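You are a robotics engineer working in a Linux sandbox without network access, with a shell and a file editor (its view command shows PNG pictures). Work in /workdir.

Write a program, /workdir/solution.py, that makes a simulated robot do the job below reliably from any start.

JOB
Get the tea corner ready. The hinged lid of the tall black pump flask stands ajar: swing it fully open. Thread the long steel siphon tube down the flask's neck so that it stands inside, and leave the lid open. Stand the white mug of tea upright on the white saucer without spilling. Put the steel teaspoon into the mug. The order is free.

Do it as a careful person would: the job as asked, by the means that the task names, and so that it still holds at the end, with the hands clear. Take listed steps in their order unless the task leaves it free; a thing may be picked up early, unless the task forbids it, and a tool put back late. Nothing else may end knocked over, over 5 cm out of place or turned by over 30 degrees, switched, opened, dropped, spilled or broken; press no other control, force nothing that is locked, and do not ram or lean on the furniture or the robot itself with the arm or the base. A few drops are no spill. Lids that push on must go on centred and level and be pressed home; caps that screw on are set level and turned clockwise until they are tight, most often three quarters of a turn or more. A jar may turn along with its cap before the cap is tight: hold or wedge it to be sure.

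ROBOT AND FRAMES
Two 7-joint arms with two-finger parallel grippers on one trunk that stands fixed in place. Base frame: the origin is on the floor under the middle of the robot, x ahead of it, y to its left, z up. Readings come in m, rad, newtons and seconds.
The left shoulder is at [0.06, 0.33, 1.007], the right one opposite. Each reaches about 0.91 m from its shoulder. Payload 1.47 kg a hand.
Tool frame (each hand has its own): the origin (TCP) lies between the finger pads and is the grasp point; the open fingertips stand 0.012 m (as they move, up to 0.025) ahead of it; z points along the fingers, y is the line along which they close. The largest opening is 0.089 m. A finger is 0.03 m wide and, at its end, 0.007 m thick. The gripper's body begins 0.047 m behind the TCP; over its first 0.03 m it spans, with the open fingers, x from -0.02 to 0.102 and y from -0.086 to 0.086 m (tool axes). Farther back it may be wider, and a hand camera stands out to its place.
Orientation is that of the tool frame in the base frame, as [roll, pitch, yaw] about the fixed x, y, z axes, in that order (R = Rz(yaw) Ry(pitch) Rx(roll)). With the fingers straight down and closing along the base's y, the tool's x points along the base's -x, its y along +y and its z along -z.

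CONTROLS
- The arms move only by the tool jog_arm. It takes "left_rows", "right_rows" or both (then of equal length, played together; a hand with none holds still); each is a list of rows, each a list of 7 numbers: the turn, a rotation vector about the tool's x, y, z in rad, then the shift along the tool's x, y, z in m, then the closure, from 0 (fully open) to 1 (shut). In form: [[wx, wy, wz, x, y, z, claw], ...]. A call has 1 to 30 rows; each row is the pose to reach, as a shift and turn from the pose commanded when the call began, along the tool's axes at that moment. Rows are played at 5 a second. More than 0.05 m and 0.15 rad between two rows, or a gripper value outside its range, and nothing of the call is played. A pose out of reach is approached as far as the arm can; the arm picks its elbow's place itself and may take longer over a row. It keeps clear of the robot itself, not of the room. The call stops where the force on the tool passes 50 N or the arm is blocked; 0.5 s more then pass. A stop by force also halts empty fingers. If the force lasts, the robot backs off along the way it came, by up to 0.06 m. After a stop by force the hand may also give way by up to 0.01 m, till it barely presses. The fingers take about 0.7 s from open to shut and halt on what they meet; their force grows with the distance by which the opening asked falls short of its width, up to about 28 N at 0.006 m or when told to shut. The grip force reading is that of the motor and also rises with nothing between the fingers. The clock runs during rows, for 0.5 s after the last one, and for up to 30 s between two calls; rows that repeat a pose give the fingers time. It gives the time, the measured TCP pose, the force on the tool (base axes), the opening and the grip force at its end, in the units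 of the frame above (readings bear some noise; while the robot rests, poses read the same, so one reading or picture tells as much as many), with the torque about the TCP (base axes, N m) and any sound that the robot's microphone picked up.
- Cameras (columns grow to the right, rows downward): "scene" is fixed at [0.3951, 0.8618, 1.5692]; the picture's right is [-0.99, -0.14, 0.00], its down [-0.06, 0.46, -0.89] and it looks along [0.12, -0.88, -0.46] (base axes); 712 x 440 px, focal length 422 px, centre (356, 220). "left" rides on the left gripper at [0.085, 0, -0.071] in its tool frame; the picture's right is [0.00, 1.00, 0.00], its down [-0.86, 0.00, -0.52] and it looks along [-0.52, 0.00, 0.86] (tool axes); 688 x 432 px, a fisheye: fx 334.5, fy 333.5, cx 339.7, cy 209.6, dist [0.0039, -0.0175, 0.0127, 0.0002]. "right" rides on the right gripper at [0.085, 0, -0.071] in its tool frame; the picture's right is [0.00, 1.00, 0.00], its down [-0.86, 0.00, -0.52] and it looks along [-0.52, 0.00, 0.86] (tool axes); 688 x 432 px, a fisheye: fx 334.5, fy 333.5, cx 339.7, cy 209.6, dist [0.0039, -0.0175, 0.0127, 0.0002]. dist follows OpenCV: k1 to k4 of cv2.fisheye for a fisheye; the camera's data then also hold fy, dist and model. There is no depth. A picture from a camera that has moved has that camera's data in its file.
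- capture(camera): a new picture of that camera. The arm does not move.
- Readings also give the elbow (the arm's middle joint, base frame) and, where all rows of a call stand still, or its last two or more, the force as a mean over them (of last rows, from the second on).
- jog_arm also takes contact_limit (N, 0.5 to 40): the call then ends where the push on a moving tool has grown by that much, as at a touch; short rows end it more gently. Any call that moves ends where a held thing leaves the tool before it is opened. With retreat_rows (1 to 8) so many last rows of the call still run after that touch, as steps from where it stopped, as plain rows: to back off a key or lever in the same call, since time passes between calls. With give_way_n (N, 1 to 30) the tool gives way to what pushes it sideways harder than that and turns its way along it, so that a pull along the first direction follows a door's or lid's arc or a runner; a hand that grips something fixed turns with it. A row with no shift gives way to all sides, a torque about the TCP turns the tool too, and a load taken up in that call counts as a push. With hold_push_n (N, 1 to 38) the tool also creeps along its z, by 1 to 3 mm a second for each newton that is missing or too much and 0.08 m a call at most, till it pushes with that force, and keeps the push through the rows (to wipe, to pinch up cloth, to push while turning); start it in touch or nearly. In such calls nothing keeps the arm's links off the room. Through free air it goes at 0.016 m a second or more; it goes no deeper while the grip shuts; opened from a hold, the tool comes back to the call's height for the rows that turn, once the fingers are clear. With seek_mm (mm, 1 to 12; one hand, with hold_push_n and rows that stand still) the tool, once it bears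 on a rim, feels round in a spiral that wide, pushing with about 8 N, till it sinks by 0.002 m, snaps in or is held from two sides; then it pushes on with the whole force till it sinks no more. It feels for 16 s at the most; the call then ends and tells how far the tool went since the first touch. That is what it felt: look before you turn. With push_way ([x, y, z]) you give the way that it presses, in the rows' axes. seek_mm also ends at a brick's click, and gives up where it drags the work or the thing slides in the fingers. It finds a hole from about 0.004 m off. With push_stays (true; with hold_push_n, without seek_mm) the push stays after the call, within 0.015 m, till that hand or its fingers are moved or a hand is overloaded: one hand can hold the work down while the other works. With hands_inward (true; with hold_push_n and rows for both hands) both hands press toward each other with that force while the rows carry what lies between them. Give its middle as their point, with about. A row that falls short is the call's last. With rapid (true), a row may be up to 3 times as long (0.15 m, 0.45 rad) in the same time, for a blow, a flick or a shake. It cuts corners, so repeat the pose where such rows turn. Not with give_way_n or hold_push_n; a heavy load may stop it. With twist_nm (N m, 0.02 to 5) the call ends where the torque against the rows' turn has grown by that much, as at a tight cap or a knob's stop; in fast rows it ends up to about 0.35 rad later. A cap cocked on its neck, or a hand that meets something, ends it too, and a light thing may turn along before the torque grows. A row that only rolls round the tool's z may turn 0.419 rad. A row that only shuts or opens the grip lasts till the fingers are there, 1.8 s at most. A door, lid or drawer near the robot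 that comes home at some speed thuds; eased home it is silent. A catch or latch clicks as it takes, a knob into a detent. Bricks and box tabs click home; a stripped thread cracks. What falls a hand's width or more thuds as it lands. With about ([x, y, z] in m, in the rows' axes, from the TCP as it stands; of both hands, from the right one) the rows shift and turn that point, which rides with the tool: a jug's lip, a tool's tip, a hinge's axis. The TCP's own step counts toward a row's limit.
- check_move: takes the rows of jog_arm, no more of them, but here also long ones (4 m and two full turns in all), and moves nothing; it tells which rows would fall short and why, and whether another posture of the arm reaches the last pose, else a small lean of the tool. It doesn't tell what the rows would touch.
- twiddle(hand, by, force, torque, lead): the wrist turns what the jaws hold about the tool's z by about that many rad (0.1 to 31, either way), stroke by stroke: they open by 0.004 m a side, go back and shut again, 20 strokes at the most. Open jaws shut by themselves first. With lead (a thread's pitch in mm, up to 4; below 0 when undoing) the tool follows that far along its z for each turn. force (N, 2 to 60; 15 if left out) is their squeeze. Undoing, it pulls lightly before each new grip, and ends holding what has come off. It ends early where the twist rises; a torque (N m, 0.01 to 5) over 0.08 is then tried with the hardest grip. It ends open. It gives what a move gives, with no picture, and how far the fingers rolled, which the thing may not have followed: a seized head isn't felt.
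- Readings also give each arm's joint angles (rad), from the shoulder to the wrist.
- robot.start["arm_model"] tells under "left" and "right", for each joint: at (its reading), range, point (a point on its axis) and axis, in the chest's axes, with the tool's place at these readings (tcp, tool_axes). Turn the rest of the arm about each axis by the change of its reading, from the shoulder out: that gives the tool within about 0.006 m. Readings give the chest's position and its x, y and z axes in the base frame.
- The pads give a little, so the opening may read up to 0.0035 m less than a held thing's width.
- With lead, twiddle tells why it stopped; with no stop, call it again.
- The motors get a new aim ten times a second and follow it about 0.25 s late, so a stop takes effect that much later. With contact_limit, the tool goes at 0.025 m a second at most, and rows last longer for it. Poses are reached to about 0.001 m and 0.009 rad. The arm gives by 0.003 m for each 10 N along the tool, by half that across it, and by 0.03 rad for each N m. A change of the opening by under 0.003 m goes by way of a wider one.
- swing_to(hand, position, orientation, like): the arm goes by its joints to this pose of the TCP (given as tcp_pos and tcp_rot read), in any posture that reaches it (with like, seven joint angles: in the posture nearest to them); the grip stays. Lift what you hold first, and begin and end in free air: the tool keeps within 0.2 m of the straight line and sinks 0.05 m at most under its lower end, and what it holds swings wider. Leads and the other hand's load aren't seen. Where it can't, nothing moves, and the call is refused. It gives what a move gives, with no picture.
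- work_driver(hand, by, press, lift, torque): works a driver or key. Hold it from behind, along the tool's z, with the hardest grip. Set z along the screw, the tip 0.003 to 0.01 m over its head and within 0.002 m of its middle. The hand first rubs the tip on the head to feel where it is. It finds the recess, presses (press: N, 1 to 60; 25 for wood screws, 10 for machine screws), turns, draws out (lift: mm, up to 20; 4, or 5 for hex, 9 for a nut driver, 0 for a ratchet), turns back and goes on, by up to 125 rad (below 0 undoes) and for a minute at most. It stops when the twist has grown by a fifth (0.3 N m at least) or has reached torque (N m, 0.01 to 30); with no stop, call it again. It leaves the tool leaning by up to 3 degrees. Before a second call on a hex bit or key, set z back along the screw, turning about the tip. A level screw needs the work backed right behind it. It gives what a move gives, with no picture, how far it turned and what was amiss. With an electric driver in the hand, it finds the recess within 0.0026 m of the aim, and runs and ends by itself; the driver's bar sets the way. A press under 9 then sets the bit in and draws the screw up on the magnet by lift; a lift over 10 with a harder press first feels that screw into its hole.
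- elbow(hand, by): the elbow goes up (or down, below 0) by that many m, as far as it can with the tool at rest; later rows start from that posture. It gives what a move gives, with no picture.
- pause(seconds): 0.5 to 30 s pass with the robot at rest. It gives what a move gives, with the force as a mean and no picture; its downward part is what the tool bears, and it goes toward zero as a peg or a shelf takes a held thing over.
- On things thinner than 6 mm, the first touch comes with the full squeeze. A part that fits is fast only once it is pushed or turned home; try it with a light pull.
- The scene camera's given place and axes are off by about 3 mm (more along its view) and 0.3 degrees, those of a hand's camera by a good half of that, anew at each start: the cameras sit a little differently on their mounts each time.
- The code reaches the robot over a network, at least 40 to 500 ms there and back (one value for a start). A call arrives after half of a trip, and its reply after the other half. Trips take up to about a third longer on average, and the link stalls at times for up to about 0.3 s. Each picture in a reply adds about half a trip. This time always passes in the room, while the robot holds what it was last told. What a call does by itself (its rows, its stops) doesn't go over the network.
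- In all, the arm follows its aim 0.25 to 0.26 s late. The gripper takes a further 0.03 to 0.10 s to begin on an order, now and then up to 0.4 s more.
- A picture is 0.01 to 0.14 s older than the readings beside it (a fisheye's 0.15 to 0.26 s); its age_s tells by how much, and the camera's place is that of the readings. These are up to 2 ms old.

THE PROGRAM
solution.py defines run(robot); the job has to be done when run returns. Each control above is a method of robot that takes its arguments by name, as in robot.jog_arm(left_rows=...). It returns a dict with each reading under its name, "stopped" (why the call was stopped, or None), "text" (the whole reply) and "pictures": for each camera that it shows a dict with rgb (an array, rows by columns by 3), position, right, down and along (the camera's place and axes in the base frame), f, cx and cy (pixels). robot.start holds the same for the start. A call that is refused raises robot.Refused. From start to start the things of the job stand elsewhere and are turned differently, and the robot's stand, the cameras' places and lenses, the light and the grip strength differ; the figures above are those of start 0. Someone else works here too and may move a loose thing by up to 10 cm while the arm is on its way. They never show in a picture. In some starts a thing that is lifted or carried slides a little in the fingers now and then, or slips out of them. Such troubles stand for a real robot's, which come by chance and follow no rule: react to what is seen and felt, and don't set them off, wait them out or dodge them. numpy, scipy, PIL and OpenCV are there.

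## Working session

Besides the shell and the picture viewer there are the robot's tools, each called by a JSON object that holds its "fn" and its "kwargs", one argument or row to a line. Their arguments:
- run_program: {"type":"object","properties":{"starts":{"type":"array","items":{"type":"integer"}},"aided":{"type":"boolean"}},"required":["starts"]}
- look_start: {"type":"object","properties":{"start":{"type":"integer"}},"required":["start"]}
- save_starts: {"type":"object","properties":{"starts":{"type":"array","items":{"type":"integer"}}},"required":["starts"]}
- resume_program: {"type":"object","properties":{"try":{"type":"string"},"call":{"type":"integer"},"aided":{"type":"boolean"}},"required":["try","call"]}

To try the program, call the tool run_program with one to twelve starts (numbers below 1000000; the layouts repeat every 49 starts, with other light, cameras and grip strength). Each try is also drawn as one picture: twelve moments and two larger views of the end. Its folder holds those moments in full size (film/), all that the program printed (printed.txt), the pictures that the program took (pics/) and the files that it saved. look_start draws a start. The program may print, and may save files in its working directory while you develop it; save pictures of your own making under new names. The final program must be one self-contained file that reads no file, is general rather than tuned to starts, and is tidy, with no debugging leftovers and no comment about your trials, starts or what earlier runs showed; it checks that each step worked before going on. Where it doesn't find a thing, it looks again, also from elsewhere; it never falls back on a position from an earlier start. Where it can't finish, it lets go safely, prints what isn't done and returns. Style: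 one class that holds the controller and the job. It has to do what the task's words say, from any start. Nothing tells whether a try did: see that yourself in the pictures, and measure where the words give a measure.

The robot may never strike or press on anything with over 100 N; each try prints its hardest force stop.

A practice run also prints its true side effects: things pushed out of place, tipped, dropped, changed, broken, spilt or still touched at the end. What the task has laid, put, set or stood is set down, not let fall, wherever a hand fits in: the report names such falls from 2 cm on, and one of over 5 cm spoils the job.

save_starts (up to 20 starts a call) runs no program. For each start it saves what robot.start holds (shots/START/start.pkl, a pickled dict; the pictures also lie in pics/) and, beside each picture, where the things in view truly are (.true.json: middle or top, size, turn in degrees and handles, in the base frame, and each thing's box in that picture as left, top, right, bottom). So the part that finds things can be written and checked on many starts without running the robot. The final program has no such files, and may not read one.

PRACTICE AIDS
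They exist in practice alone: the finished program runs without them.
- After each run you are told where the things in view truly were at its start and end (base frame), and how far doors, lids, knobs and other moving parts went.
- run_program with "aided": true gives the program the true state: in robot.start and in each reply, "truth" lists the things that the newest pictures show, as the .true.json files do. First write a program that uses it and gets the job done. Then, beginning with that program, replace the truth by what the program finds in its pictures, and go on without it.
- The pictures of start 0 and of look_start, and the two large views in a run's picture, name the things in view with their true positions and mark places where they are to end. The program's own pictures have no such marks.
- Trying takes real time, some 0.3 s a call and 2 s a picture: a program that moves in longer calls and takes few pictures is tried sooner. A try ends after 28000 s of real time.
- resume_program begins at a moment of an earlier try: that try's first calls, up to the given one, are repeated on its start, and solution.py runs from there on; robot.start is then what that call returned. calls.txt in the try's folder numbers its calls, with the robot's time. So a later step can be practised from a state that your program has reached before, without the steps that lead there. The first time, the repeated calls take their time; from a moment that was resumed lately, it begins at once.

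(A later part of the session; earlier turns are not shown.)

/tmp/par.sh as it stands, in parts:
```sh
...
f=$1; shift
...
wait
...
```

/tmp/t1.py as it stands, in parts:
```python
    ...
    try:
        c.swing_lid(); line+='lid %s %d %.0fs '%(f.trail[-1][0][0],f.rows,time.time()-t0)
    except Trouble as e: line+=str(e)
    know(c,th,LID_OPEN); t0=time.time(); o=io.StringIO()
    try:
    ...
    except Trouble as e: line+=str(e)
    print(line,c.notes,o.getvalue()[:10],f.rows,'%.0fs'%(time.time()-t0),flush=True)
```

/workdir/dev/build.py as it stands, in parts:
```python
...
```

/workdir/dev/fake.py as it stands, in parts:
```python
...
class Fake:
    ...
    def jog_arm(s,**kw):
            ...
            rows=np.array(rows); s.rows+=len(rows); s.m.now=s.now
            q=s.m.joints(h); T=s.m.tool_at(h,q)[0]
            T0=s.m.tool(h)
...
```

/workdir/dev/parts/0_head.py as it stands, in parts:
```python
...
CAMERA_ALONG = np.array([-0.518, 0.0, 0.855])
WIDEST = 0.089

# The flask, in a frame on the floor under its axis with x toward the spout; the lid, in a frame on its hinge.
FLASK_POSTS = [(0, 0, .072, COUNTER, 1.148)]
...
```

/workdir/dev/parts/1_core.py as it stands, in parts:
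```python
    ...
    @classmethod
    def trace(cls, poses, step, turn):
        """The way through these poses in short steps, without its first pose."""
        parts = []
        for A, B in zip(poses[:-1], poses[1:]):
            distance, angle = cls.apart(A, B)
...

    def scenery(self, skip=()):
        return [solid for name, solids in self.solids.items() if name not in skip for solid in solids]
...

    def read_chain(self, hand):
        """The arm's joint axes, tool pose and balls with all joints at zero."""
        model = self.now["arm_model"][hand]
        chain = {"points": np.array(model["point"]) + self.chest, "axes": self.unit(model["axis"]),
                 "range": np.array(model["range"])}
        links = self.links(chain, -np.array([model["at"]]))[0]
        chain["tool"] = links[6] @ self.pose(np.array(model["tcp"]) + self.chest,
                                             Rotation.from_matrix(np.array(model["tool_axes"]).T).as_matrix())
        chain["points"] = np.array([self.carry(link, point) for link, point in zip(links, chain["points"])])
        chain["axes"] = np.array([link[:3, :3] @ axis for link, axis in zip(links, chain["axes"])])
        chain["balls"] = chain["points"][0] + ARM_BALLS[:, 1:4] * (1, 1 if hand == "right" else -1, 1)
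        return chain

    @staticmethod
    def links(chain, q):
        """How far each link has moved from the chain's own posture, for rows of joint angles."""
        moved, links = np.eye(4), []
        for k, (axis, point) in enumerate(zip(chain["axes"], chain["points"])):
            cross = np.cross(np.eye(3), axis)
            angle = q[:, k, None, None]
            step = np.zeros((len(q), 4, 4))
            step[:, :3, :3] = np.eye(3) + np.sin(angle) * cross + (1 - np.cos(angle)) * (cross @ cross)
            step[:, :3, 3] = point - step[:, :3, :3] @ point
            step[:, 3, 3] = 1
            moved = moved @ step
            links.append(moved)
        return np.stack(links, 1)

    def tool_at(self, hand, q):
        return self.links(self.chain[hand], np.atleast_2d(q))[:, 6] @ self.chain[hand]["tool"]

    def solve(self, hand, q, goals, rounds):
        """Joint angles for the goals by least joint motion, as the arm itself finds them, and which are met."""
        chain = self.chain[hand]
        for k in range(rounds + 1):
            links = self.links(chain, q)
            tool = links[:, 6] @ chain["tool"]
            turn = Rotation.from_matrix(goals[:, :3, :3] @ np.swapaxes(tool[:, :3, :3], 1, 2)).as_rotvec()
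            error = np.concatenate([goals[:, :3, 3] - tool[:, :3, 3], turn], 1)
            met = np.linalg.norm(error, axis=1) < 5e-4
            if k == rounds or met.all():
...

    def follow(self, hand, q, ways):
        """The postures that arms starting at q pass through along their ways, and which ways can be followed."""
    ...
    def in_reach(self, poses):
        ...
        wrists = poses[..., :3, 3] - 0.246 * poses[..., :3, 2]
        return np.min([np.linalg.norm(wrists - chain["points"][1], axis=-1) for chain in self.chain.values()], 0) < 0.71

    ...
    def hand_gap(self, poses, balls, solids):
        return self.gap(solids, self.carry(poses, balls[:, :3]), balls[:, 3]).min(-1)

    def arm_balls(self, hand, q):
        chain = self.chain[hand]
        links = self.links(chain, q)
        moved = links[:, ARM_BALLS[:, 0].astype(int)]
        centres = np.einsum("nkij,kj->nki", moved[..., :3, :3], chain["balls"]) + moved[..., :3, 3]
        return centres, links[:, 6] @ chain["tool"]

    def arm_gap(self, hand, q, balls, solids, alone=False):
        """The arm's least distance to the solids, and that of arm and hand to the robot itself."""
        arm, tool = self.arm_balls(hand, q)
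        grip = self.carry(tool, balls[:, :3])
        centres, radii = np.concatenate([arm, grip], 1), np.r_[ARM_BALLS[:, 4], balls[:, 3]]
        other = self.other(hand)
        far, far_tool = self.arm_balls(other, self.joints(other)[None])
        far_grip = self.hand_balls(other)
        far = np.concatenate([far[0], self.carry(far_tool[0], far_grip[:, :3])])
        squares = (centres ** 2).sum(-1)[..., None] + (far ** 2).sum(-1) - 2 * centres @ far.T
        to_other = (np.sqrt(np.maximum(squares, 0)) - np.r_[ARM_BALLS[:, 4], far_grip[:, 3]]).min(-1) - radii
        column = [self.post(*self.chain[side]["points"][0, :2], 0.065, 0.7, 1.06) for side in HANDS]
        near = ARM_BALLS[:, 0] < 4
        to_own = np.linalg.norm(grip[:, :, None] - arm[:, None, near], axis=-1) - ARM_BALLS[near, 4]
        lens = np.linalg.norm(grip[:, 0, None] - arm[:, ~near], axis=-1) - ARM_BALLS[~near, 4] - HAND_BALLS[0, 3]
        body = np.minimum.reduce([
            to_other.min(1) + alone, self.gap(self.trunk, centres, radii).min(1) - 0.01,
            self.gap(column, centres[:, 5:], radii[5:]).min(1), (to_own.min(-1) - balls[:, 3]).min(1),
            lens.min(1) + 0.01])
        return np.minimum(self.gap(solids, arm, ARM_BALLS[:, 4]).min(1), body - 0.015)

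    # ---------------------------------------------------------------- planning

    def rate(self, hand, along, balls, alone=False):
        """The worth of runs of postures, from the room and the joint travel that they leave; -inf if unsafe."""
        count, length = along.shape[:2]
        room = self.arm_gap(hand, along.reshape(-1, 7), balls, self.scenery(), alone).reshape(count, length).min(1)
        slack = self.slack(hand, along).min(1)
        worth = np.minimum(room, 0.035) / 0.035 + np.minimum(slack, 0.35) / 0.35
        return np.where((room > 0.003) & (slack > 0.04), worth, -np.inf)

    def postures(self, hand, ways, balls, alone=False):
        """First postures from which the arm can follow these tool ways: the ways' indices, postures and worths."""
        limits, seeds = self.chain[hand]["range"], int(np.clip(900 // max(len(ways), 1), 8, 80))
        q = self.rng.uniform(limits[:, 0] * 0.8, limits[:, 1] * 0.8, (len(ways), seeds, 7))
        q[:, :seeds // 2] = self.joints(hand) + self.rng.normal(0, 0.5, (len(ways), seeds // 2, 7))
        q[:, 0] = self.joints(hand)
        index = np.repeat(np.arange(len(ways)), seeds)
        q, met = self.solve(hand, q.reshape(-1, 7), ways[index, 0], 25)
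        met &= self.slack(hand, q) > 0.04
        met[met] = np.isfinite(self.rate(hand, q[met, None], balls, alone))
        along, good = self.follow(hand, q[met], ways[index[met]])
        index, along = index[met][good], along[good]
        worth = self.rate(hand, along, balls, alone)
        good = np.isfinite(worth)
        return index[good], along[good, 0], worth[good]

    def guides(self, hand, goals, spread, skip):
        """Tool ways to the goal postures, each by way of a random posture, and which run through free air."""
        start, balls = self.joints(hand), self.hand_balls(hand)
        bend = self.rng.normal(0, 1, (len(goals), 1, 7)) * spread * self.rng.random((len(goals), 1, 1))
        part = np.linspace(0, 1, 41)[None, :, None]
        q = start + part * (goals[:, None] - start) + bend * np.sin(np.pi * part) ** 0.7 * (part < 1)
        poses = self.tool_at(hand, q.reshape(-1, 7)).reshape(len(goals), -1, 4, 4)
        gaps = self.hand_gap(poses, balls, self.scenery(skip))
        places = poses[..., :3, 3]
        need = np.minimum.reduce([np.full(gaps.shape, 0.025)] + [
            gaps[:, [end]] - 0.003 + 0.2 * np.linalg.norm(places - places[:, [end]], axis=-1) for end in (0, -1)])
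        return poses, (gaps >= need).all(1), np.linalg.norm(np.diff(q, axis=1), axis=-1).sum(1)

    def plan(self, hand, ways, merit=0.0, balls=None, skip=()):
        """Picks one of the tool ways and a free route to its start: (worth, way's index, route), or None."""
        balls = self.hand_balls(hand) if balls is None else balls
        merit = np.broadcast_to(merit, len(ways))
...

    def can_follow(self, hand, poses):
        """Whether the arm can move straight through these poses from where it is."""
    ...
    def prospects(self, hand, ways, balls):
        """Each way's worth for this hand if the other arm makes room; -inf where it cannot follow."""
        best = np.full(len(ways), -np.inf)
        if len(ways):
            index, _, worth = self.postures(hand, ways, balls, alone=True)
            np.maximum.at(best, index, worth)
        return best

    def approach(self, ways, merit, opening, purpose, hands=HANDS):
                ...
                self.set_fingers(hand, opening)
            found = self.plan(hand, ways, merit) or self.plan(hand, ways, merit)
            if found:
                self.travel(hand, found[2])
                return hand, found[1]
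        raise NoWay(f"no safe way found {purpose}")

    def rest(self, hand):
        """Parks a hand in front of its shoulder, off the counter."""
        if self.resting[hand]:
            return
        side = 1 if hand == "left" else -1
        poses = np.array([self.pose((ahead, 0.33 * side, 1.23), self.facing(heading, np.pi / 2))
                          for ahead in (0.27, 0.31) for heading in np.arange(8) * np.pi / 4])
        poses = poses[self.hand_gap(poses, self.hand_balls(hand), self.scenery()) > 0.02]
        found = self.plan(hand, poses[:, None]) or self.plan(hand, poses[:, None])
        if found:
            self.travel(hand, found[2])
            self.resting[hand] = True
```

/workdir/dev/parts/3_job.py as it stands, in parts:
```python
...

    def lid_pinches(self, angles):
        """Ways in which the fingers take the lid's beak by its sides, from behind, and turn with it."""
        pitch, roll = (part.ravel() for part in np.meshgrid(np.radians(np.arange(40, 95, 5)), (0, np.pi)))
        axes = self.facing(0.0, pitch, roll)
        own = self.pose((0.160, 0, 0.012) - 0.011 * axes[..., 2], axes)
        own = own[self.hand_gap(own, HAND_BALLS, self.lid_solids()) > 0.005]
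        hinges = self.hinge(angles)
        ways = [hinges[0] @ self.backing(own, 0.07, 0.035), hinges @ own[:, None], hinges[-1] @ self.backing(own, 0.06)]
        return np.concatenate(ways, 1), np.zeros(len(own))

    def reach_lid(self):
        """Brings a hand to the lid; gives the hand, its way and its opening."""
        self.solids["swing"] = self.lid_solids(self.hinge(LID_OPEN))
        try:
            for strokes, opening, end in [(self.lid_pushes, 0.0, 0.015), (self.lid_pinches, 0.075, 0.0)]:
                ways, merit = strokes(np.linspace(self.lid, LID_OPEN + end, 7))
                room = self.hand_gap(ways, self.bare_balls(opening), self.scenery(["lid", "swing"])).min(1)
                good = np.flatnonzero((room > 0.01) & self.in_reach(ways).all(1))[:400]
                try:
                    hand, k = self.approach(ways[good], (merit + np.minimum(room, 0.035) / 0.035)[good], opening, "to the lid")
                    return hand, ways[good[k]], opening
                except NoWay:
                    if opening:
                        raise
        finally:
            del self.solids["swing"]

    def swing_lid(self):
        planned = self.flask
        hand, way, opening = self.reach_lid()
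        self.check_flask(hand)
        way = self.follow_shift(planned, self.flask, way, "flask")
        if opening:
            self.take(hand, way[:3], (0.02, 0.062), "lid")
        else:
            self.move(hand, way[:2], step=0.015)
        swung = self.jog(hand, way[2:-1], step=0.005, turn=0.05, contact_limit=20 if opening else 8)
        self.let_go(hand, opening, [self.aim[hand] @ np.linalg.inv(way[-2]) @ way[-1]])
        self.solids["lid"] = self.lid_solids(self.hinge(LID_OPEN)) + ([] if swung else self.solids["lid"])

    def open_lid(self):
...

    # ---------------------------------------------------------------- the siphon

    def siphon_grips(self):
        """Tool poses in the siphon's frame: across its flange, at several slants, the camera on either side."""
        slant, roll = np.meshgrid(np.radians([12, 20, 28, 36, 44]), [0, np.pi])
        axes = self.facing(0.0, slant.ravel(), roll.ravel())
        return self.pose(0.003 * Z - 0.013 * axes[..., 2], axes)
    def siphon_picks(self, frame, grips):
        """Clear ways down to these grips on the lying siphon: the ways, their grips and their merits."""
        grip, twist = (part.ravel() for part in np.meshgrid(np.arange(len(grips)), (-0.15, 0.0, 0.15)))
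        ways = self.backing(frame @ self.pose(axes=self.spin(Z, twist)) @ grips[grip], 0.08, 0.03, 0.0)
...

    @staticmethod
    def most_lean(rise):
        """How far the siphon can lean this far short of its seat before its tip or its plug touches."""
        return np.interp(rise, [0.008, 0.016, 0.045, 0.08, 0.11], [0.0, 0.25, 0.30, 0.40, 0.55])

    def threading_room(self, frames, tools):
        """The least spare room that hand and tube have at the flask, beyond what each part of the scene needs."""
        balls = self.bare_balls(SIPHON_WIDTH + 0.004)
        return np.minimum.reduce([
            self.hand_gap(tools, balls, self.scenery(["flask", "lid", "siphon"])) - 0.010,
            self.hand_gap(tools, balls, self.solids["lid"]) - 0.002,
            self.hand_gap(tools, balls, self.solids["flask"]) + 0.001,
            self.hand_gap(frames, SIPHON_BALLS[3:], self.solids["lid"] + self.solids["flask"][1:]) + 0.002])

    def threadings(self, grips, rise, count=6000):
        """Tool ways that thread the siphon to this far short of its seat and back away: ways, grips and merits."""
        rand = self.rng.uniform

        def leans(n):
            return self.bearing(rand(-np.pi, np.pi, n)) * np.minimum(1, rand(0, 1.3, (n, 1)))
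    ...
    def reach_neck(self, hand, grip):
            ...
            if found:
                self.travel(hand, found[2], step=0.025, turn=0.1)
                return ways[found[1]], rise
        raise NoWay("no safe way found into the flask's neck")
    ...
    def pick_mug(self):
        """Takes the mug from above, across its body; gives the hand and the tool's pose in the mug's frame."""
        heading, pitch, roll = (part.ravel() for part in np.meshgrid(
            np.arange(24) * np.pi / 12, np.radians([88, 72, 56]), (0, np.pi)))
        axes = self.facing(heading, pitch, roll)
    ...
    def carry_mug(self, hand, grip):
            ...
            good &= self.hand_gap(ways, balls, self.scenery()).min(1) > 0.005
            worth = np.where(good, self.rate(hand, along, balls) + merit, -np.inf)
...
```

```bash
cd /workdir && python3 - <<'E'
import re
p='dev/parts/1_core.py'; s=open(p).read()
a=s.index('    @staticmethod\n    def gap('); b=s.index('    def scenery(')
s=s[:a]+'''    @staticmethod
    def gap(solids, centres, radii):
        """For each group of balls, the distance to the nearest solid, up to FAR."""
        groups = centres.reshape(-1, *centres.shape[-2:]).astype(np.float32)
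        reach = np.float32(radii)[:, None] + np.float32(FAR)
        low, high, least = (groups - reach).min(1), (groups + reach).max(1), np.full(len(groups), FAR)
        for frame, half, middle in solids:
            extent = np.abs(frame[:3, :3]) @ (half if middle is None else half[[0, 0, 1]] + (middle, middle, 0))
            near = ((low < frame[:3, 3] + extent) & (high > frame[:3, 3] - extent)).all(1)
            if near.any():
                x, y, z = np.float32(frame[:3, :3].T) @ (groups[near].reshape(-1, 3) - np.float32(frame[:3, 3])).T
                sides = (x, y, z) if middle is None else (np.sqrt(x * x + y * y) - middle, z)
                parts = [np.abs(side) - float(size) for side, size in zip(sides, half)]
                outside = np.sqrt(sum(np.maximum(part, 0) ** 2 for part in parts))
                gaps = (outside + np.minimum(np.maximum.reduce(parts), 0)).reshape(-1, len(radii)) - radii
                least[near] = np.minimum(least[near], gaps.min(1))
        return least.reshape(centres.shape[:-2])

'''+s[b:]
s=s.replace("balls[:, :3]), balls[:, 3]).min(-1)\n\n    def arm_balls","balls[:, :3]), balls[:, 3])\n\n    def arm_balls")
s=s.replace("self.gap(self.trunk, centres, radii).min(1) - 0.01","self.gap(self.trunk, centres, radii) - 0.01")
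s=s.replace("self.gap(column, centres[:, 5:], radii[5:]).min(1),","self.gap(column, centres[:, 5:], radii[5:]),")
s=s.replace("self.gap(solids, arm, ARM_BALLS[:, 4]).min(1), body","self.gap(solids, arm, ARM_BALLS[:, 4]), body")
a=s.index('    def rate('); b=s.index('    def can_follow(')
s=s[:a]+'''    def rate(self, hand, along, balls, alone=False):
        """The worth of runs of postures, from the room and the joint travel that they leave, and which are safe."""
        room = self.arm_gap(hand, along.reshape(-1, 7), balls, self.scenery(), alone).reshape(along.shape[:2]).min(1)
        slack = self.slack(hand, along).min(1)
        return np.minimum(room, 0.035) / 0.035 + np.minimum(slack, 0.35) / 0.35, (room > 0.003) & (slack > 0.04)

    def postures(self, hand, ways, balls, alone=False):
        """First postures from which the arm can follow these tool ways: the ways' indices, postures and worths."""
        limits, seeds = self.chain[hand]["range"], int(np.clip(1200 // len(ways), 8, 200))
        q = self.rng.uniform(limits[:, 0] * 0.8, limits[:, 1] * 0.8, (len(ways), seeds, 7))
        q[:, :seeds // 2] = self.joints(hand) + self.rng.normal(0, 0.5, (len(ways), seeds // 2, 7))
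        q[:, 0] = self.joints(hand)
        index = np.repeat(np.arange(len(ways)), seeds)
        q, met = self.solve(hand, q.reshape(-1, 7), ways[index, 0], 25)
        met &= self.slack(hand, q) > 0.04
        met[met] = self.rate(hand, q[met, None], balls, alone)[1]
        along, good = self.follow(hand, q[met], ways[index[met]])
        index, along = index[met][good], along[good]
        worth, safe = self.rate(hand, along, balls, alone)
        return index[safe], along[safe, 0], worth[safe]

    def routes(self, hand, goals, bends, ways, balls):
        """Tool routes toward the goal postures, bent in joint space, with their worths and which are safe."""
        start, own = self.joints(hand), self.hand_balls(hand)
        part = np.linspace(0, 1, 41)[:, None]
        bows = np.sin(np.pi * part) * np.c_[1 - part, part] * 2
        q = start + part * (goals[:, None] - start) + bows @ bends
        poses = self.tool_at(hand, q.reshape(-1, 7)).reshape(len(goals), -1, 4, 4)
        gaps, places = self.hand_gap(poses, own, self.scenery()), poses[..., :3, 3]
        need = np.minimum.reduce([np.full(gaps.shape, 0.025)] + [
            gaps[:, [end]] - 0.003 + 0.2 * np.linalg.norm(places - places[:, [end]], axis=-1) for end in (0, -1)])
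        lack = np.maximum(need - gaps, 0)
        along, good = self.follow(hand, np.tile(start, (len(goals), 1)), np.concatenate([poses[:, 1:], ways[:, 1:]], 1))
        (going, clear), (there, safe) = self.rate(hand, along[:, 3:39:2], own), self.rate(hand, along[:, 39:], balls)
        worth = (there + 0.4 * (going - 2) - 0.1 * np.linalg.norm(np.diff(q, axis=1), axis=-1).sum(1)
                 - 30 * lack.max(1) - 100 * lack.mean(1) - 1.0 * ~good)
        return poses[:, 1:], worth, good & clear & safe & ~lack.any(1)

    def plan(self, hand, ways, merit=0.0, balls=None):
        """Picks one of the tool ways and breeds a free route to its start: (way's index, route), or None."""
        balls, best, bred = self.hand_balls(hand) if balls is None else balls, None, []
        index, goals, hope = self.postures(hand, ways, balls)
        merit = np.broadcast_to(merit, len(ways))[index]
        hope = hope + merit - 0.1 * np.linalg.norm(goals - self.joints(hand), axis=1)
        order = np.argsort(-hope)
        tries = [(goal, np.zeros((2, 7))) for goal in order[:60]]
        for generation in range(16 if len(order) else 0):
            picked, bends = (np.array(part) for part in zip(*tries))
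            routes, worth, safe = self.routes(hand, goals[picked], bends, ways[index[picked]], balls)
            worth += merit[picked]
            k = np.argmax(worth + 1000 * safe)
            if safe[k] and (best is None or worth[k] > best[0]):
                best = worth[k], index[picked[k]], routes[k]
            if best and best[0] > hope.max() - 0.25 - 0.15 * generation:
                break
            bred = sorted(bred + list(zip(worth + safe, tries)), key=lambda entry: -entry[0])[:12]
            tries = [(goal, bend + self.rng.normal(0, spread, (2, 7))) for _, (goal, bend) in bred
                     for spread in (0.1, 0.15, 0.25, 0.4)]
            tries += [(goal, self.rng.normal(0, 0.4, (2, 7))) for goal in self.rng.choice(order[:200], 16)]
        return best and best[1:]

'''+s[b:]
s=s.replace('''            found = self.plan(hand, ways, merit) or self.plan(hand, ways, merit)
            if found:
                self.travel(hand, found[2])
                return hand, found[1]''','''            found = self.plan(hand, ways, merit)
            if found:
                self.travel(hand, found[1])
                return hand, found[0]''')
s=s.replace('''        found = self.plan(hand, poses[:, None]) or self.plan(hand, poses[:, None])
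        if found:
            self.travel(hand, found[2])''','''        found = self.plan(hand, poses[:, None])
        if found:
            self.travel(hand, found[1])''')
s=s.replace("step, turn)\n\n\n    def prospects","step, turn)\n\n    def prospects")
open(p,'w').write(s)
p='dev/parts/0_head.py'; s=open(p).read()
s=s.replace("WIDEST = 0.089\n","WIDEST = 0.089\nFAR = 0.05\n")
open(p,'w').write(s)
p='dev/parts/3_job.py'; s=open(p).read()
s=s.replace('''                self.travel(hand, found[2], step=0.025, turn=0.1)
                return ways[found[1]], rise''','''                self.travel(hand, found[1], step=0.025, turn=0.1)
                return ways[found[0]], rise''')
s=s.replace('''            worth = np.where(good, self.rate(hand, along, balls) + merit, -np.inf)
            if np.isfinite(worth).any():
                way = ways[np.argmax(worth)]''','''            worth, safe = self.rate(hand, along, balls)
            if (good & safe).any():
                way = ways[np.argmax(np.where(good & safe, worth + merit, -np.inf))]''')
open(p,'w').write(s)
E
grep -n "self.gap(\|self.rate(" dev/parts/*.py; python3 dev/build.py;  time bash /tmp/par.sh /tmp/t1.py 14 37 48 5 44 30 21 0
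```

```text
dev/parts/1_core.py:214:        return self.gap(solids, self.carry(poses, balls[:, :3]), balls[:, 3])
dev/parts/1_core.py:239:            to_other.min(1) + alone, self.gap(self.trunk, centres, radii) - 0.01,
dev/parts/1_core.py:240:            self.gap(column, centres[:, 5:], radii[5:]), (to_own.min(-1) - balls[:, 3]).min(1),
dev/parts/1_core.py:242:        return np.minimum(self.gap(solids, arm, ARM_BALLS[:, 4]), body - 0.015)
dev/parts/1_core.py:261:        met[met] = self.rate(hand, q[met, None], balls, alone)[1]
dev/parts/1_core.py:264:        worth, safe = self.rate(hand, along, balls, alone)
dev/parts/1_core.py:279:        (going, clear), (there, safe) = self.rate(hand, along[:, 3:39:2], own), self.rate(hand, along[:, 39:], balls)
dev/parts/3_job.py:341:            worth, safe = self.rate(hand, along, balls)
Traceback (most recent call last):
  File "/tmp/t1.py", line 16, in <module>
    with contextlib.redirect_stdout(o): c.thread_siphon()
                                        ~~~~~~~~~~~~~~~^^
  File "/workdir/dev/sol.py", line 876, in thread_siphon
    hand, grip = self.pick_siphon()
                 ~~~~~~~~~~~~~~~~^^
  File "/workdir/dev/sol.py", line 816, in pick_siphon
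    return self.pick_siphon()
           ~~~~~~~~~~~~~~~~^^
  File "/workdir/dev/sol.py", line 818, in pick_siphon
    way = ways[good][self.approach(ways[good], merits[hand][good], SIPHON_OPENING, "to the siphon", [hand])[1]]
                     ~~~~~~~~~~~~~^^^^^^^^^^^^^^^^^^^^^^^^^^^^^^^^^^^^^^^^^^^^^^^^^^^^^^^^^^^^^^^^^^^^^^^^^
  File "/workdir/dev/sol.py", line 469, in approach
    self.rest(self.other(hand))
    ~~~~~~~~~^^^^^^^^^^^^^^^^^^
  File "/workdir/dev/sol.py", line 486, in rest
    found = self.plan(hand, poses[:, None])
  File "/workdir/dev/sol.py", line 373, in plan
    index, goals, hope = self.postures(hand, ways, balls)
                         ~~~~~~~~~~~~~^^^^^^^^^^^^^^^^^^^
  File "/workdir/dev/sol.py", line 340, in postures
    limits, seeds = self.chain[hand]["range"], int(np.clip(1200 // len(ways), 8, 200))
                                                           ~~~~~^^~~~~~~~~~~
ZeroDivisionError: integer division or modulo by zero
Traceback (most recent call last):
  File "/tmp/t1.py", line 16, in <module>
    with contextlib.redirect_stdout(o): c.thread_siphon()
                                        ~~~~~~~~~~~~~~~^^
  File "/workdir/dev/sol.py", line 876, in thread_siphon
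    hand, grip = self.pick_siphon()
                 ~~~~~~~~~~~~~~~~^^
  File "/workdir/dev/sol.py", line 818, in pick_siphon
    way = ways[good][self.approach(ways[good], merits[hand][good], SIPHON_OPENING, "to the siphon", [hand])[1]]
                     ~~~~~~~~~~~~~^^^^^^^^^^^^^^^^^^^^^^^^^^^^^^^^^^^^^^^^^^^^^^^^^^^^^^^^^^^^^^^^^^^^^^^^^
  File "/workdir/dev/sol.py", line 469, in approach
    self.rest(self.other(hand))
    ~~~~~~~~~^^^^^^^^^^^^^^^^^^
  File "/workdir/dev/sol.py", line 486, in rest
    found = self.plan(hand, poses[:, None])
  File "/workdir/dev/sol.py", line 373, in plan
    index, goals, hope = self.postures(hand, ways, balls)
                         ~~~~~~~~~~~~~^^^^^^^^^^^^^^^^^^^
  File "/workdir/dev/sol.py", line 340, in postures
    limits, seeds = self.chain[hand]["range"], int(np.clip(1200 // len(ways), 8, 200))
                                                           ~~~~~^^~~~~~~~~~~
ZeroDivisionError: integer division or modulo by zero
14  -59 lid r 119 7s  ['lid:r', 'siphon:r'] rise 0.03
48   10 no safe way found to the lid ['siphon:r'] rise 0.045 154 11s
 307 13s
real	0m53.332s
user	1m1.585s
sys	0m6.207s
```

```bash
cd /workdir && python3 - <<'E'
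p='dev/parts/1_core.py'; s=open(p).read()
s=s.replace("1200 // len(ways)","1200 // max(len(ways), 1)")
a=s.index('    def rest(')
s=s[:a]+'''    def rest(self, hand):
        """Parks a hand on its own side, off the counter."""
        if self.resting[hand]:
            return
        rand, side = self.rng.uniform, 1 if hand == "left" else -1
        places = rand((0.05, 0.3, 1.05), (0.32, 0.65, 1.3), (200, 3)) * (1, side, 1)
        poses = self.pose(places, self.facing(rand(-np.pi, np.pi, 200), rand(1.2, np.pi / 2, 200)))
        poses = poses[self.hand_gap(poses, self.hand_balls(hand), self.scenery()) > 0.04]
        found = self.plan(hand, poses[:, None], 8 * np.minimum(self.corner[0] - 0.12 - poses[:, 0, 3], 0))
        if found:
            self.travel(hand, found[1])
            self.resting[hand] = True
'''
s=s.replace('''        best = np.full(len(ways), -np.inf)
        if len(ways):
            index, _, worth = self.postures(hand, ways, balls, alone=True)
            np.maximum.at(best, index, worth)
        return best''','''        best = np.full(len(ways), -np.inf)
        index, _, worth = self.postures(hand, ways, balls, alone=True)
        np.maximum.at(best, index, worth)
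        return best''')
open(p,'w').write(s)
E
python3 dev/build.py; cat > /tmp/t7.py <<'E'
import sys; sys.path.insert(0,'/workdir/dev')
from fake import *
f=Fake(0); c=TeaCorner(f); c.furnish(corner_of(0))
print(c.prospects('left',np.zeros((0,3,4,4)),c.hand_balls('left')), c.plan('left',np.zeros((0,3,4,4))))
E
python3 /tmp/t7.py;  time bash /tmp/par.sh /tmp/t1.py 37 5 44 30 21 0
```

```text
[] None
 0   81 lid r 87 22s  ["siphon's tube:r", 'siphon:r'] rise 0.008 363 45s
 5    3 lid l 91 5s  ['siphon:l'] rise 0.03
21   -5 lid r 93 17s  ['lid:r', 'siphon:r'] rise 0.08
30  -40 lid r 99 15s  ['siphon:r'] rise 0.03
37    6 lid r 111 10s  ['lid:r', 'siphon:l'] rise 0.045 342 20s
44  -11 lid r 95 6s  ['lid:r', "siphon's tube:r", 'siphon:l'] rise 0.06
 258 19s
 297 30s
 308 27s
 381 52s
real	2m24.720s
user	3m23.061s
sys	0m24.328s
```

```bash
cd /workdir && top -bn1 | head -12; export OMP_NUM_THREADS=1; python3 -m cProfile -s tottime /tmp/t1.py 0 2>&1 | head -32
```

```text
top - 18:03:15 up  1:17,  0 users,  load average: 1.48, 1.08, 0.68
Tasks: 73 total, 1 running, 72 sleep, 0 d-sleep, 0 stopped, 0 zombie
%Cpu(s):  0.0 us,  4.4 sy,  0.0 ni, 91.1 id,  0.0 wa,  0.0 hi,  0.0 si,  4.4 st 
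MiB Mem :   3987.3 total,   3621.5 free,    318.7 used,    264.8 buff/cache     
MiB Swap:      0.0 total,      0.0 free,      0.0 used.   3668.5 avail Mem 

  PID USER      PR  NI    VIRT    RES    SHR S  %CPU  %MEM     TIME+ COMMAND
    1 root      10 -10   67132  12748   9816 S   4.8   0.3   0:19.71 process_a+
    2 root      20   0       0      0      0 S   0.0   0.0   0:00.00 kthreadd
    3 root      20   0       0      0      0 S   0.0   0.0   0:00.00 pool_work+
    4 root       0 -20       0      0      0 I   0.0   0.0   0:00.00 kworker/R+
    5 root       0 -20       0      0      0 I   0.0   0.0   0:00.00 kworker/R+
 0   81 lid r 87 11s  ["siphon's tube:r", 'siphon:r'] rise 0.008 363 42s
         7350780 function calls (7336071 primitive calls) in 54.189 seconds

   Ordered by: internal time

   ncalls  tottime  percall  cumtime  percall filename:lineno(function)
       94    9.314    0.099   14.467    0.154 sol.py:309(arm_gap)
     7735    8.114    0.001   14.326    0.002 sol.py:225(links)
    84885    7.391    0.000    7.391    0.000 {method 'reduce' of 'numpy.ufunc' objects}
     1600    5.442    0.003   29.107    0.018 sol.py:243(solve)
    11912    5.253    0.000    5.253    0.000 {built-in method numpy._core._multiarray_umath.c_einsum}
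      474    4.232    0.009    9.883    0.021 sol.py:181(gap)
    60027    1.911    0.000    5.587    0.000 numeric.py:1556(cross)
     5862    1.335    0.000    1.499    0.000 _linalg.py:382(solve)
   360162    1.295    0.000    1.904    0.000 numeric.py:1420(normalize_axis_tuple)
      429    0.992    0.002    0.997    0.002 sol.py:138(carry)
   180081    0.876    0.000    3.209    0.000 numeric.py:1482(moveaxis)
   129796    0.635    0.000    0.871    0.000 _twodim_base_impl.py:176(eye)
     7715    0.560    0.000    0.955    0.000 numeric.py:2373(isclose)
     7879    0.556    0.000    0.573    0.000 shape_base.py:380(stack)
     7715    0.535    0.000    0.617    0.000 _linalg.py:2380(det)
     8154    0.495    0.000    1.719    0.000 _linalg.py:2623(norm)
   134360    0.377    0.000    0.377    0.000 {method 'astype' of 'numpy.ndarray' objects}
   185124    0.373    0.000    0.373    0.000 {built-in method numpy.zeros}
     9747    0.318    0.000    0.318    0.000 sol.py:194(<genexpr>)
1269910/1268596    0.208    0.000    0.208    0.000 {built-in method builtins.len}
   720324    0.198    0.000    0.302    0.000 numeric.py:1469(<genexpr>)
   548167    0.171    0.000    0.171    0.000 {built-in method numpy.lib.array_utils.normalize_axis_index}
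   180107    0.169    0.000    0.170    0.000 {built-in method builtins.sorted}
   187828    0.161    0.000    0.161    0.000 {method 'transpose' of 'numpy.ndarray' objects}
   436010    0.158    0.000    0.158    0.000 {built-in method builtins.isinstance}
     6276    0.123    0.000    0.124    0.000 _methods.py:98(_clip)
```

```bash
cd /workdir && python3 - <<'E'
p='dev/parts/1_core.py'; s=open(p).read()
a=s.index('    def read_chain('); b=s.index('    def follow(')
s=s[:a]+'''    def read_chain(self, hand):
        """The arm's joint lines, tool pose and balls with all joints at zero."""
        model = self.now["arm_model"][hand]
        lines = np.stack([np.c_[self.unit(model["axis"]), np.zeros(7)], np.c_[model["point"] + self.chest, np.ones(7)]], 2)
        links = self.links(self.twists(lines), -np.array([model["at"]]))[0]
        tool = self.pose(model["tcp"] + self.chest, Rotation.from_matrix(np.transpose(model["tool_axes"])).as_matrix())
        lines = links @ lines
        return SimpleNamespace(
            lines=lines, twists=self.twists(lines), tool=links[6] @ tool, range=np.array(model["range"]),
            base=lines[0, :3, 1], shoulder=lines[1, :3, 1],
            balls=lines[0, :3, 1] + ARM_BALLS[:, 1:4] * (1, 1 if hand == "right" else -1, 1))

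    @staticmethod
    def twists(lines):
        twists = np.zeros((len(lines), 4, 4))
        twists[:, :3, :3] = np.cross(np.eye(3), lines[:, None, :3, 0])
        twists[:, :3, 3] = np.cross(lines[:, :3, 1], lines[:, :3, 0])
        return twists

    @staticmethod
    def links(twists, q):
        """How far each link has moved from the posture of these twists, for rows of joint angles."""
        terms = np.stack([np.broadcast_to(np.eye(4), twists.shape), twists, twists @ twists], 1).reshape(7, 3, 16)
        links = (np.stack([np.ones_like(q.T), np.sin(q.T), 1 - np.cos(q.T)], 2) @ terms).reshape(7, -1, 4, 4)
        for k in range(1, 7):
            links[k] = links[k - 1] @ links[k]
        return np.swapaxes(links, 0, 1)

    def tool_at(self, hand, q):
        return self.links(self.chain[hand].twists, q)[:, 6] @ self.chain[hand].tool

    def solve(self, hand, q, goals, rounds):
        """Joint angles for the goals by least joint motion, as the arm itself finds them, and which are met."""
        chain, q, unmet = self.chain[hand], q.copy(), np.arange(len(q))
        for k in range(rounds + 1):
            links = self.links(chain.twists, q[unmet])
            tool = links[:, 6] @ chain.tool
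            turn = goals[unmet, :3, :3] @ np.swapaxes(tool[:, :3, :3], 1, 2)
            axis = (turn - np.swapaxes(turn, 1, 2))[:, [2, 0, 1], [1, 2, 0]]
            sine = np.linalg.norm(axis, axis=1) + 1e-12
            angle = np.arctan2(sine, np.trace(turn, axis1=1, axis2=2) - 1)
            error = np.c_[goals[unmet, :3, 3] - tool[:, :3, 3], axis * (angle / sine)[:, None]]
            off = np.linalg.norm(error, axis=1) > 5e-4
            unmet = unmet[off]
            if k == rounds or not len(unmet):
                return q, np.bincount(unmet, minlength=len(q)) == 0
            axes, points = np.moveaxis(links[off, :, :3] @ chain.lines, -1, 0)
            Jt = np.concatenate([np.cross(axes, tool[off, None, :3, 3] - points), axes], 2)
            step = (Jt @ np.linalg.solve(np.swapaxes(Jt, 1, 2) @ Jt + 2e-4 * np.eye(6), error[off, :, None]))[..., 0]
            step *= np.minimum(1, 0.5 / (np.abs(step).max(1, keepdims=True) + 1e-9))
            q[unmet] = np.clip(q[unmet] + step, *chain.range.T)

'''+s[b:]
s=s.replace('self.chain[hand]["range"]','self.chain[hand].range').replace('chain["points"][1]','chain.shoulder')
a=s.index('    def arm_balls('); b=s.index('    # ---------------------------------------------------------------- planning')
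s=s[:a]+'''    def arm_balls(self, hand, q):
        chain = self.chain[hand]
        links = self.links(chain.twists, q)
        moved = links[:, ARM_BALLS[:, 0].astype(int), :3]
        return (moved[..., :3] @ chain.balls[..., None])[..., 0] + moved[..., 3], links[:, 6] @ chain.tool

    @staticmethod
    def ball_gap(centres, radii, others, other_radii):
        """For each group of balls, the distance to the nearest of the other balls."""
        centres, others = np.float32(centres), np.float32(others)
        gaps = centres @ np.swapaxes(-2 * others, -1, -2)
        gaps += (centres ** 2).sum(-1)[..., None] + 1e-5
        gaps += (others ** 2).sum(-1)[..., None, :]
        return (np.sqrt(gaps, out=gaps) - np.float32(radii[:, None] + other_radii)).min((1, 2))

    def arm_gap(self, hand, q, balls, solids, alone=False):
        """The arm's least distance to the solids, and that of arm and hand to the robot itself."""
        arm, tool = self.arm_balls(hand, q)
        grip, upper = self.carry(tool, balls[:, :3]), ARM_BALLS[:, 0] < 4
        centres, radii = np.concatenate([arm, grip], 1), np.r_[ARM_BALLS[:, 4], balls[:, 3]]
        columns = [self.post(*chain.base[:2], 0.065, 0.7, 1.06) for chain in self.chain.values()]
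        body = [self.gap(self.trunk, centres, radii) - 0.01, self.gap(columns, centres[:, 5:], radii[5:]),
                self.ball_gap(grip, balls[:, 3], arm[:, upper], ARM_BALLS[upper, 4]),
                self.ball_gap(grip[:, :1], balls[:1, 3], arm[:, ~upper], ARM_BALLS[~upper, 4]) + 0.01]
        if not alone:
            other = self.other(hand)
            (far,), (far_tool,) = self.arm_balls(other, self.joints(other)[None])
            far_grip = self.hand_balls(other)
            body.append(self.ball_gap(centres, radii, np.r_[far, self.carry(far_tool, far_grip[:, :3])],
                                      np.r_[ARM_BALLS[:, 4], far_grip[:, 3]]))
        return np.minimum(self.gap(solids, arm, ARM_BALLS[:, 4]), np.minimum.reduce(body) - 0.015)

'''+s[b:]
s=s.replace('''        groups = centres.reshape(-1, *centres.shape[-2:]).astype(np.float32)
        reach = np.float32(radii)[:, None] + np.float32(FAR)
        low, high, least = (groups - reach).min(1), (groups + reach).max(1), np.full(len(groups), FAR)
''','''        groups = np.ascontiguousarray(centres.reshape(-1, *centres.shape[-2:]).T, np.float32)
        radii, least = np.float32(radii)[:, None], np.full(groups.shape[2], FAR)
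        low, high = (groups - radii).min(1).T - FAR, (groups + radii).max(1).T + FAR
''').replace('''                x, y, z = np.float32(frame[:3, :3].T) @ (groups[near].reshape(-1, 3) - np.float32(frame[:3, 3])).T
                sides = (x, y, z) if middle is None else (np.sqrt(x * x + y * y) - middle, z)
''','''                x, y, z = np.float32(frame[:3, :3].T) @ (groups[..., near].reshape(3, -1) - np.float32(frame[:3, 3:]))
                sides = (x, y, z) if middle is None else (np.sqrt(x * x + y * y) - float(middle), z)
''').replace('''.reshape(-1, len(radii)) - radii
                least[near] = np.minimum(least[near], gaps.min(1))''','''.reshape(len(radii), -1) - radii
                least[near] = np.minimum(least[near], gaps.min(0))''')
open(p,'w').write(s)
E
sed -i 's/T=s.m.tool_at(h,q)\[0\]/T=s.m.tool_at(h,q[None])[0]/g' dev/fake.py; python3 dev/build.py; export OMP_NUM_THREADS=1; python3 -m cProfile -s tottime /tmp/t1.py 0 2>&1 | head -18
```

```text
 0   81 lid r 87 4s  ["siphon's tube:r", 'siphon:r'] rise 0.016 304 14s
         1949404 function calls (1934698 primitive calls) in 18.195 seconds

   Ordered by: internal time

   ncalls  tottime  percall  cumtime  percall filename:lineno(function)
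     1223    4.060    0.003    9.317    0.008 sol.py:243(solve)
     5784    2.223    0.000    2.779    0.000 sol.py:231(links)
      420    2.129    0.005    4.330    0.010 sol.py:181(gap)
      194    1.316    0.007    1.538    0.008 sol.py:311(ball_gap)
      323    1.052    0.003    1.056    0.003 sol.py:138(carry)
     4372    0.908    0.000    1.026    0.000 _linalg.py:382(solve)
    47470    0.888    0.000    0.888    0.000 {method 'reduce' of 'numpy.ufunc' objects}
    18065    0.772    0.000    0.772    0.000 {method 'reshape' of 'numpy.ndarray' objects}
      420    0.623    0.001    0.623    0.001 {built-in method numpy.ascontiguousarray}
     4408    0.292    0.000    0.613    0.000 numeric.py:1556(cross)
     8267    0.273    0.000    0.273    0.000 sol.py:194(<genexpr>)
    11705    0.195    0.000    0.212    0.000 shape_base.py:380(stack)
```

```bash
cd /workdir && python3 - <<'E'
p='dev/parts/3_job.py'; s=open(p).read()
a=s.index('    def lid_pinches('); b=s.index('    # ---------------------------------------------------------------- the siphon')
s=s[:a]+'''    def lid_pinches(self, angles):
        """Ways in which the fingers take the lid's beak by its sides, from behind, and turn with it."""
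        out, pitch, roll = self.mesh((0.150, 0.160, 0.170), np.radians(np.arange(40, 95, 3)), (0, np.pi))
        axes = self.facing(0.0, pitch, roll)
        own = self.pose(out[:, None] * X + 0.012 * Z - 0.011 * axes[..., 2], axes)
        own = own[self.hand_gap(own, HAND_BALLS, self.lid_solids()) > 0.005]
        hinges = self.hinge(angles)
        ways = [hinges[0] @ self.backing(own, 0.06, 0.03), hinges @ own[:, None], hinges[-1] @ self.backing(own, 0.055)]
        return np.concatenate(ways, 1), np.zeros(len(own))

    def reach_lid(self):
        """Brings a hand to the lid, to swing it all the way or else half of it; gives the hand, its way and its opening."""
        for goal in (LID_OPEN + 0.015, (self.lid + LID_OPEN) / 2):
            for strokes, opening in ((self.lid_pushes, 0.0), (self.lid_pinches, 0.075)):
                ways, merit = strokes(np.linspace(self.lid, goal, 7))
                room = self.hand_gap(ways, self.bare_balls(opening), self.scenery(["lid"])).min(1)
                good = np.flatnonzero((room > 0.01) & self.in_reach(ways).all(1))[:400]
                self.solids["lid"] = self.lid_solids(self.hinge(self.lid)) + self.lid_solids(self.hinge(goal))
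                try:
                    hand, k = self.approach(ways[good], (merit + np.minimum(room, 0.035) / 0.035)[good], opening, "to the lid")
                    return hand, ways[good[k]], opening, goal
                except NoWay:
                    continue
        raise NoWay("no safe way found to the lid")

    def swing_lid(self):
        planned = self.flask
        hand, way, opening, goal = self.reach_lid()
        self.check_flask(hand)
        way = self.follow_shift(planned, self.flask, way, "flask")
        if opening:
            self.take(hand, way[:3], (0.02, 0.062), "lid")
        else:
            self.move(hand, way[:2], step=0.015)
        swung = self.jog(hand, way[2:-1], step=0.005, turn=0.05, contact_limit=20 if opening else 8)
        self.solids["lid"] = self.lid_solids(self.hinge(goal)) + ([] if swung else self.solids["lid"])
        self.lid = goal
        self.let_go(hand, opening, [self.aim[hand] @ np.linalg.inv(way[-2]) @ way[-1]])

    def open_lid(self):
        self.find_flask()
        if self.lid < LID_OPEN - LID_SLACK:
            self.swing_lid()
            self.find_flask()
        if self.lid < LID_OPEN - LID_SLACK:
            raise Trouble(f"the lid stands at {np.degrees(self.lid):.0f} degrees")

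'''+s[b:]
s=s.replace('''        slant, roll = np.meshgrid(np.radians([12, 20, 28, 36, 44]), [0, np.pi])
        axes = self.facing(0.0, slant.ravel(), roll.ravel())''','''        axes = self.facing(0.0, *self.mesh(np.radians([12, 20, 28, 36, 44]), (0, np.pi)))''')
s=s.replace("grip, twist = (part.ravel() for part in np.meshgrid(np.arange(len(grips)), (-0.15, 0.0, 0.15)))","grip, twist = self.mesh(np.arange(len(grips)), (-0.15, 0.0, 0.15))")
s=s.replace('''heading, pitch, roll = (part.ravel() for part in np.meshgrid(
            np.arange(24) * np.pi / 12, np.radians([88, 72, 56]), (0, np.pi)))''','''heading, pitch, roll = self.mesh(np.arange(24) * np.pi / 12, np.radians([88, 72, 56]), (0, np.pi))''')
s=s.replace("slant, roll = (part.ravel() for part in np.meshgrid(np.radians([0, 12, 24]), (0, np.pi)))","slant, roll = self.mesh(np.radians([0, 6, 12]), (0, np.pi))")
s=s.replace('''grip, heading, twist = (part.ravel() for part in np.meshgrid(
            np.arange(len(grips)), np.arange(16) * np.pi / 8, (-0.9, 0.0, 0.9)))''','''grip, heading, twist = self.mesh(np.arange(len(grips)), np.arange(16) * np.pi / 8, (-0.9, 0.0, 0.9))''')
open(p,'w').write(s)
p='dev/parts/1_core.py'; s=open(p).read()
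s=s.replace('''    @staticmethod
    def bearing(''','''    @staticmethod
    def mesh(*choices):
        """All combinations of the choices, as one flat array for each."""
        return [part.ravel() for part in np.meshgrid(*choices)]

    @staticmethod
    def bearing(''')
open(p,'w').write(s)
p='/tmp/t1.py'; s=open(p).read()
s=s.replace("c.swing_lid(); line+=","c.swing_lid()\n        if c.lid<LID_OPEN: line+='2x '; c.note_flask(*lidframe(th),c.lid); c.swing_lid()\n        line+=").replace("o.getvalue()[:10]","o.getvalue().split('\\n')[0]")
open(p,'w').write(s)
E
python3 dev/build.py; time bash /tmp/par.sh /tmp/t1.py
```

```text
 0   81 lid r 87 4s  ["siphon's tube:r", 'siphon:r'] rise 0.016 304 14s
 1  -91 lid r 69 2s  ['siphon:r'] rise 0.016 250 9s
 2   24 lid r 107 2s  ['siphon:r'] rise 0.03 293 6s
 3  -70 lid r 69 3s  ['siphon:r'] rise 0.11 202 24s
 4   41 lid r 86 2s  ['siphon:r'] rise 0.03 246 5s
 5    3 lid l 91 2s  ['siphon:l'] rise 0.03 291 8s
 6   42 lid l 73 2s  ['siphon:r'] rise 0.03 235 6s
 7  -77 lid r 80 2s  ['siphon:r'] rise 0.03 216 8s
 8  -78 lid r 69 2s  ['siphon:r'] rise 0.016 236 16s
 9 -167 lid r 74 3s  ['siphon:r'] rise 0.0 244 6s
10  -53 lid r 91 3s  ['siphon:r'] rise 0.03 267 8s
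11 -103 lid r 69 2s  ['siphon:r'] rise 0.016 205 7s
12   86 lid r 84 4s  ['siphon:r'] rise 0.016 262 12s
13 -148 lid r 75 3s  ['siphon:r'] rise 0.0 243 7s
14  -59 lid r 80 2s  ['lid:r', 'siphon:r'] rise 0.03 281 7s
15 -102 lid r 69 2s  ['siphon:r'] rise 0.03 226 19s
16  145 lid r 91 2s  ['siphon:r'] rise 0.0 243 7s
17  174 lid r 92 2s  ['siphon:r'] rise 0.0 271 7s
18   71 lid l 71 4s no safe way found to the siphon ["siphon's tube:l"]  129 7s
19  -62 lid r 89 3s  ['siphon:r'] rise 0.06 277 19s
20 -112 lid r 76 3s  ['siphon:r'] rise 0.0 217 6s
21   -5 lid r 89 3s  ['lid:r', 'siphon:r'] rise 0.06 258 8s
22  163 lid r 70 2s  ['siphon:r'] rise 0.0 259 8s
23   10 lid l 88 2s  ['siphon:r'] rise 0.03 299 8s
24 -103 lid r 70 3s  ['siphon:r'] rise 0.0 233 8s
25   88 lid r 85 6s  ['siphon:r'] rise 0.045 244 27s
26  124 lid r 79 4s  ['siphon:r'] rise 0.0 234 7s
27   47 lid r 78 2s  ['siphon:r'] rise 0.03 198 6s
28  -49 lid r 117 5s  ['siphon:r'] rise 0.045 310 13s
29   53 lid r 94 3s  ['siphon:r'] rise 0.016 250 8s
30  -40 lid r 99 4s  ['siphon:r'] rise 0.03 301 7s
31  -63 lid r 123 3s  ['siphon:r'] rise 0.06 288 17s
32  -85 lid r 69 2s  ['siphon:r'] rise 0.045 200 13s
33 -174 lid r 72 2s  ['siphon:r'] rise 0.0 232 7s
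34   38 lid r 79 2s  ['siphon:r'] rise 0.03 226 7s
35 -143 lid r 71 2s  ['siphon:r'] rise 0.0 260 6s
36   44 lid r 80 3s  ['siphon:r'] rise 0.03 230 6s
37    6 lid r 109 3s  ['lid:r', 'siphon:l'] rise 0.045 322 8s
38   95 lid r 95 4s  ['siphon:r'] rise 0.0 234 6s
39   75 lid r 75 3s  ['siphon:r'] rise 0.016 232 7s
40  -79 lid r 72 2s  ['siphon:r'] rise 0.016 226 15s
41 -119 lid r 71 3s  ['siphon:r'] rise 0.0 235 6s
42   92 lid r 90 4s  ['siphon:r'] rise 0.0 280 7s
43  137 lid r 71 3s  ['siphon:r'] rise 0.0 243 6s
44  -11 lid r 85 3s  ['lid:r', "siphon's tube:r", 'siphon:l'] rise 0.06 358 15s
45  -81 lid r 69 2s  ['siphon:r'] rise 0.0 256 7s
46  118 lid r 90 3s  ['siphon:r'] rise 0.0 243 6s
47  166 lid r 89 3s  ['siphon:r'] rise 0.008 254 11s
48   10 no safe way found to the lid ['siphon:r'] rise 0.045 171 9s
real	5m10.890s
user	9m20.905s
sys	0m26.896s
```

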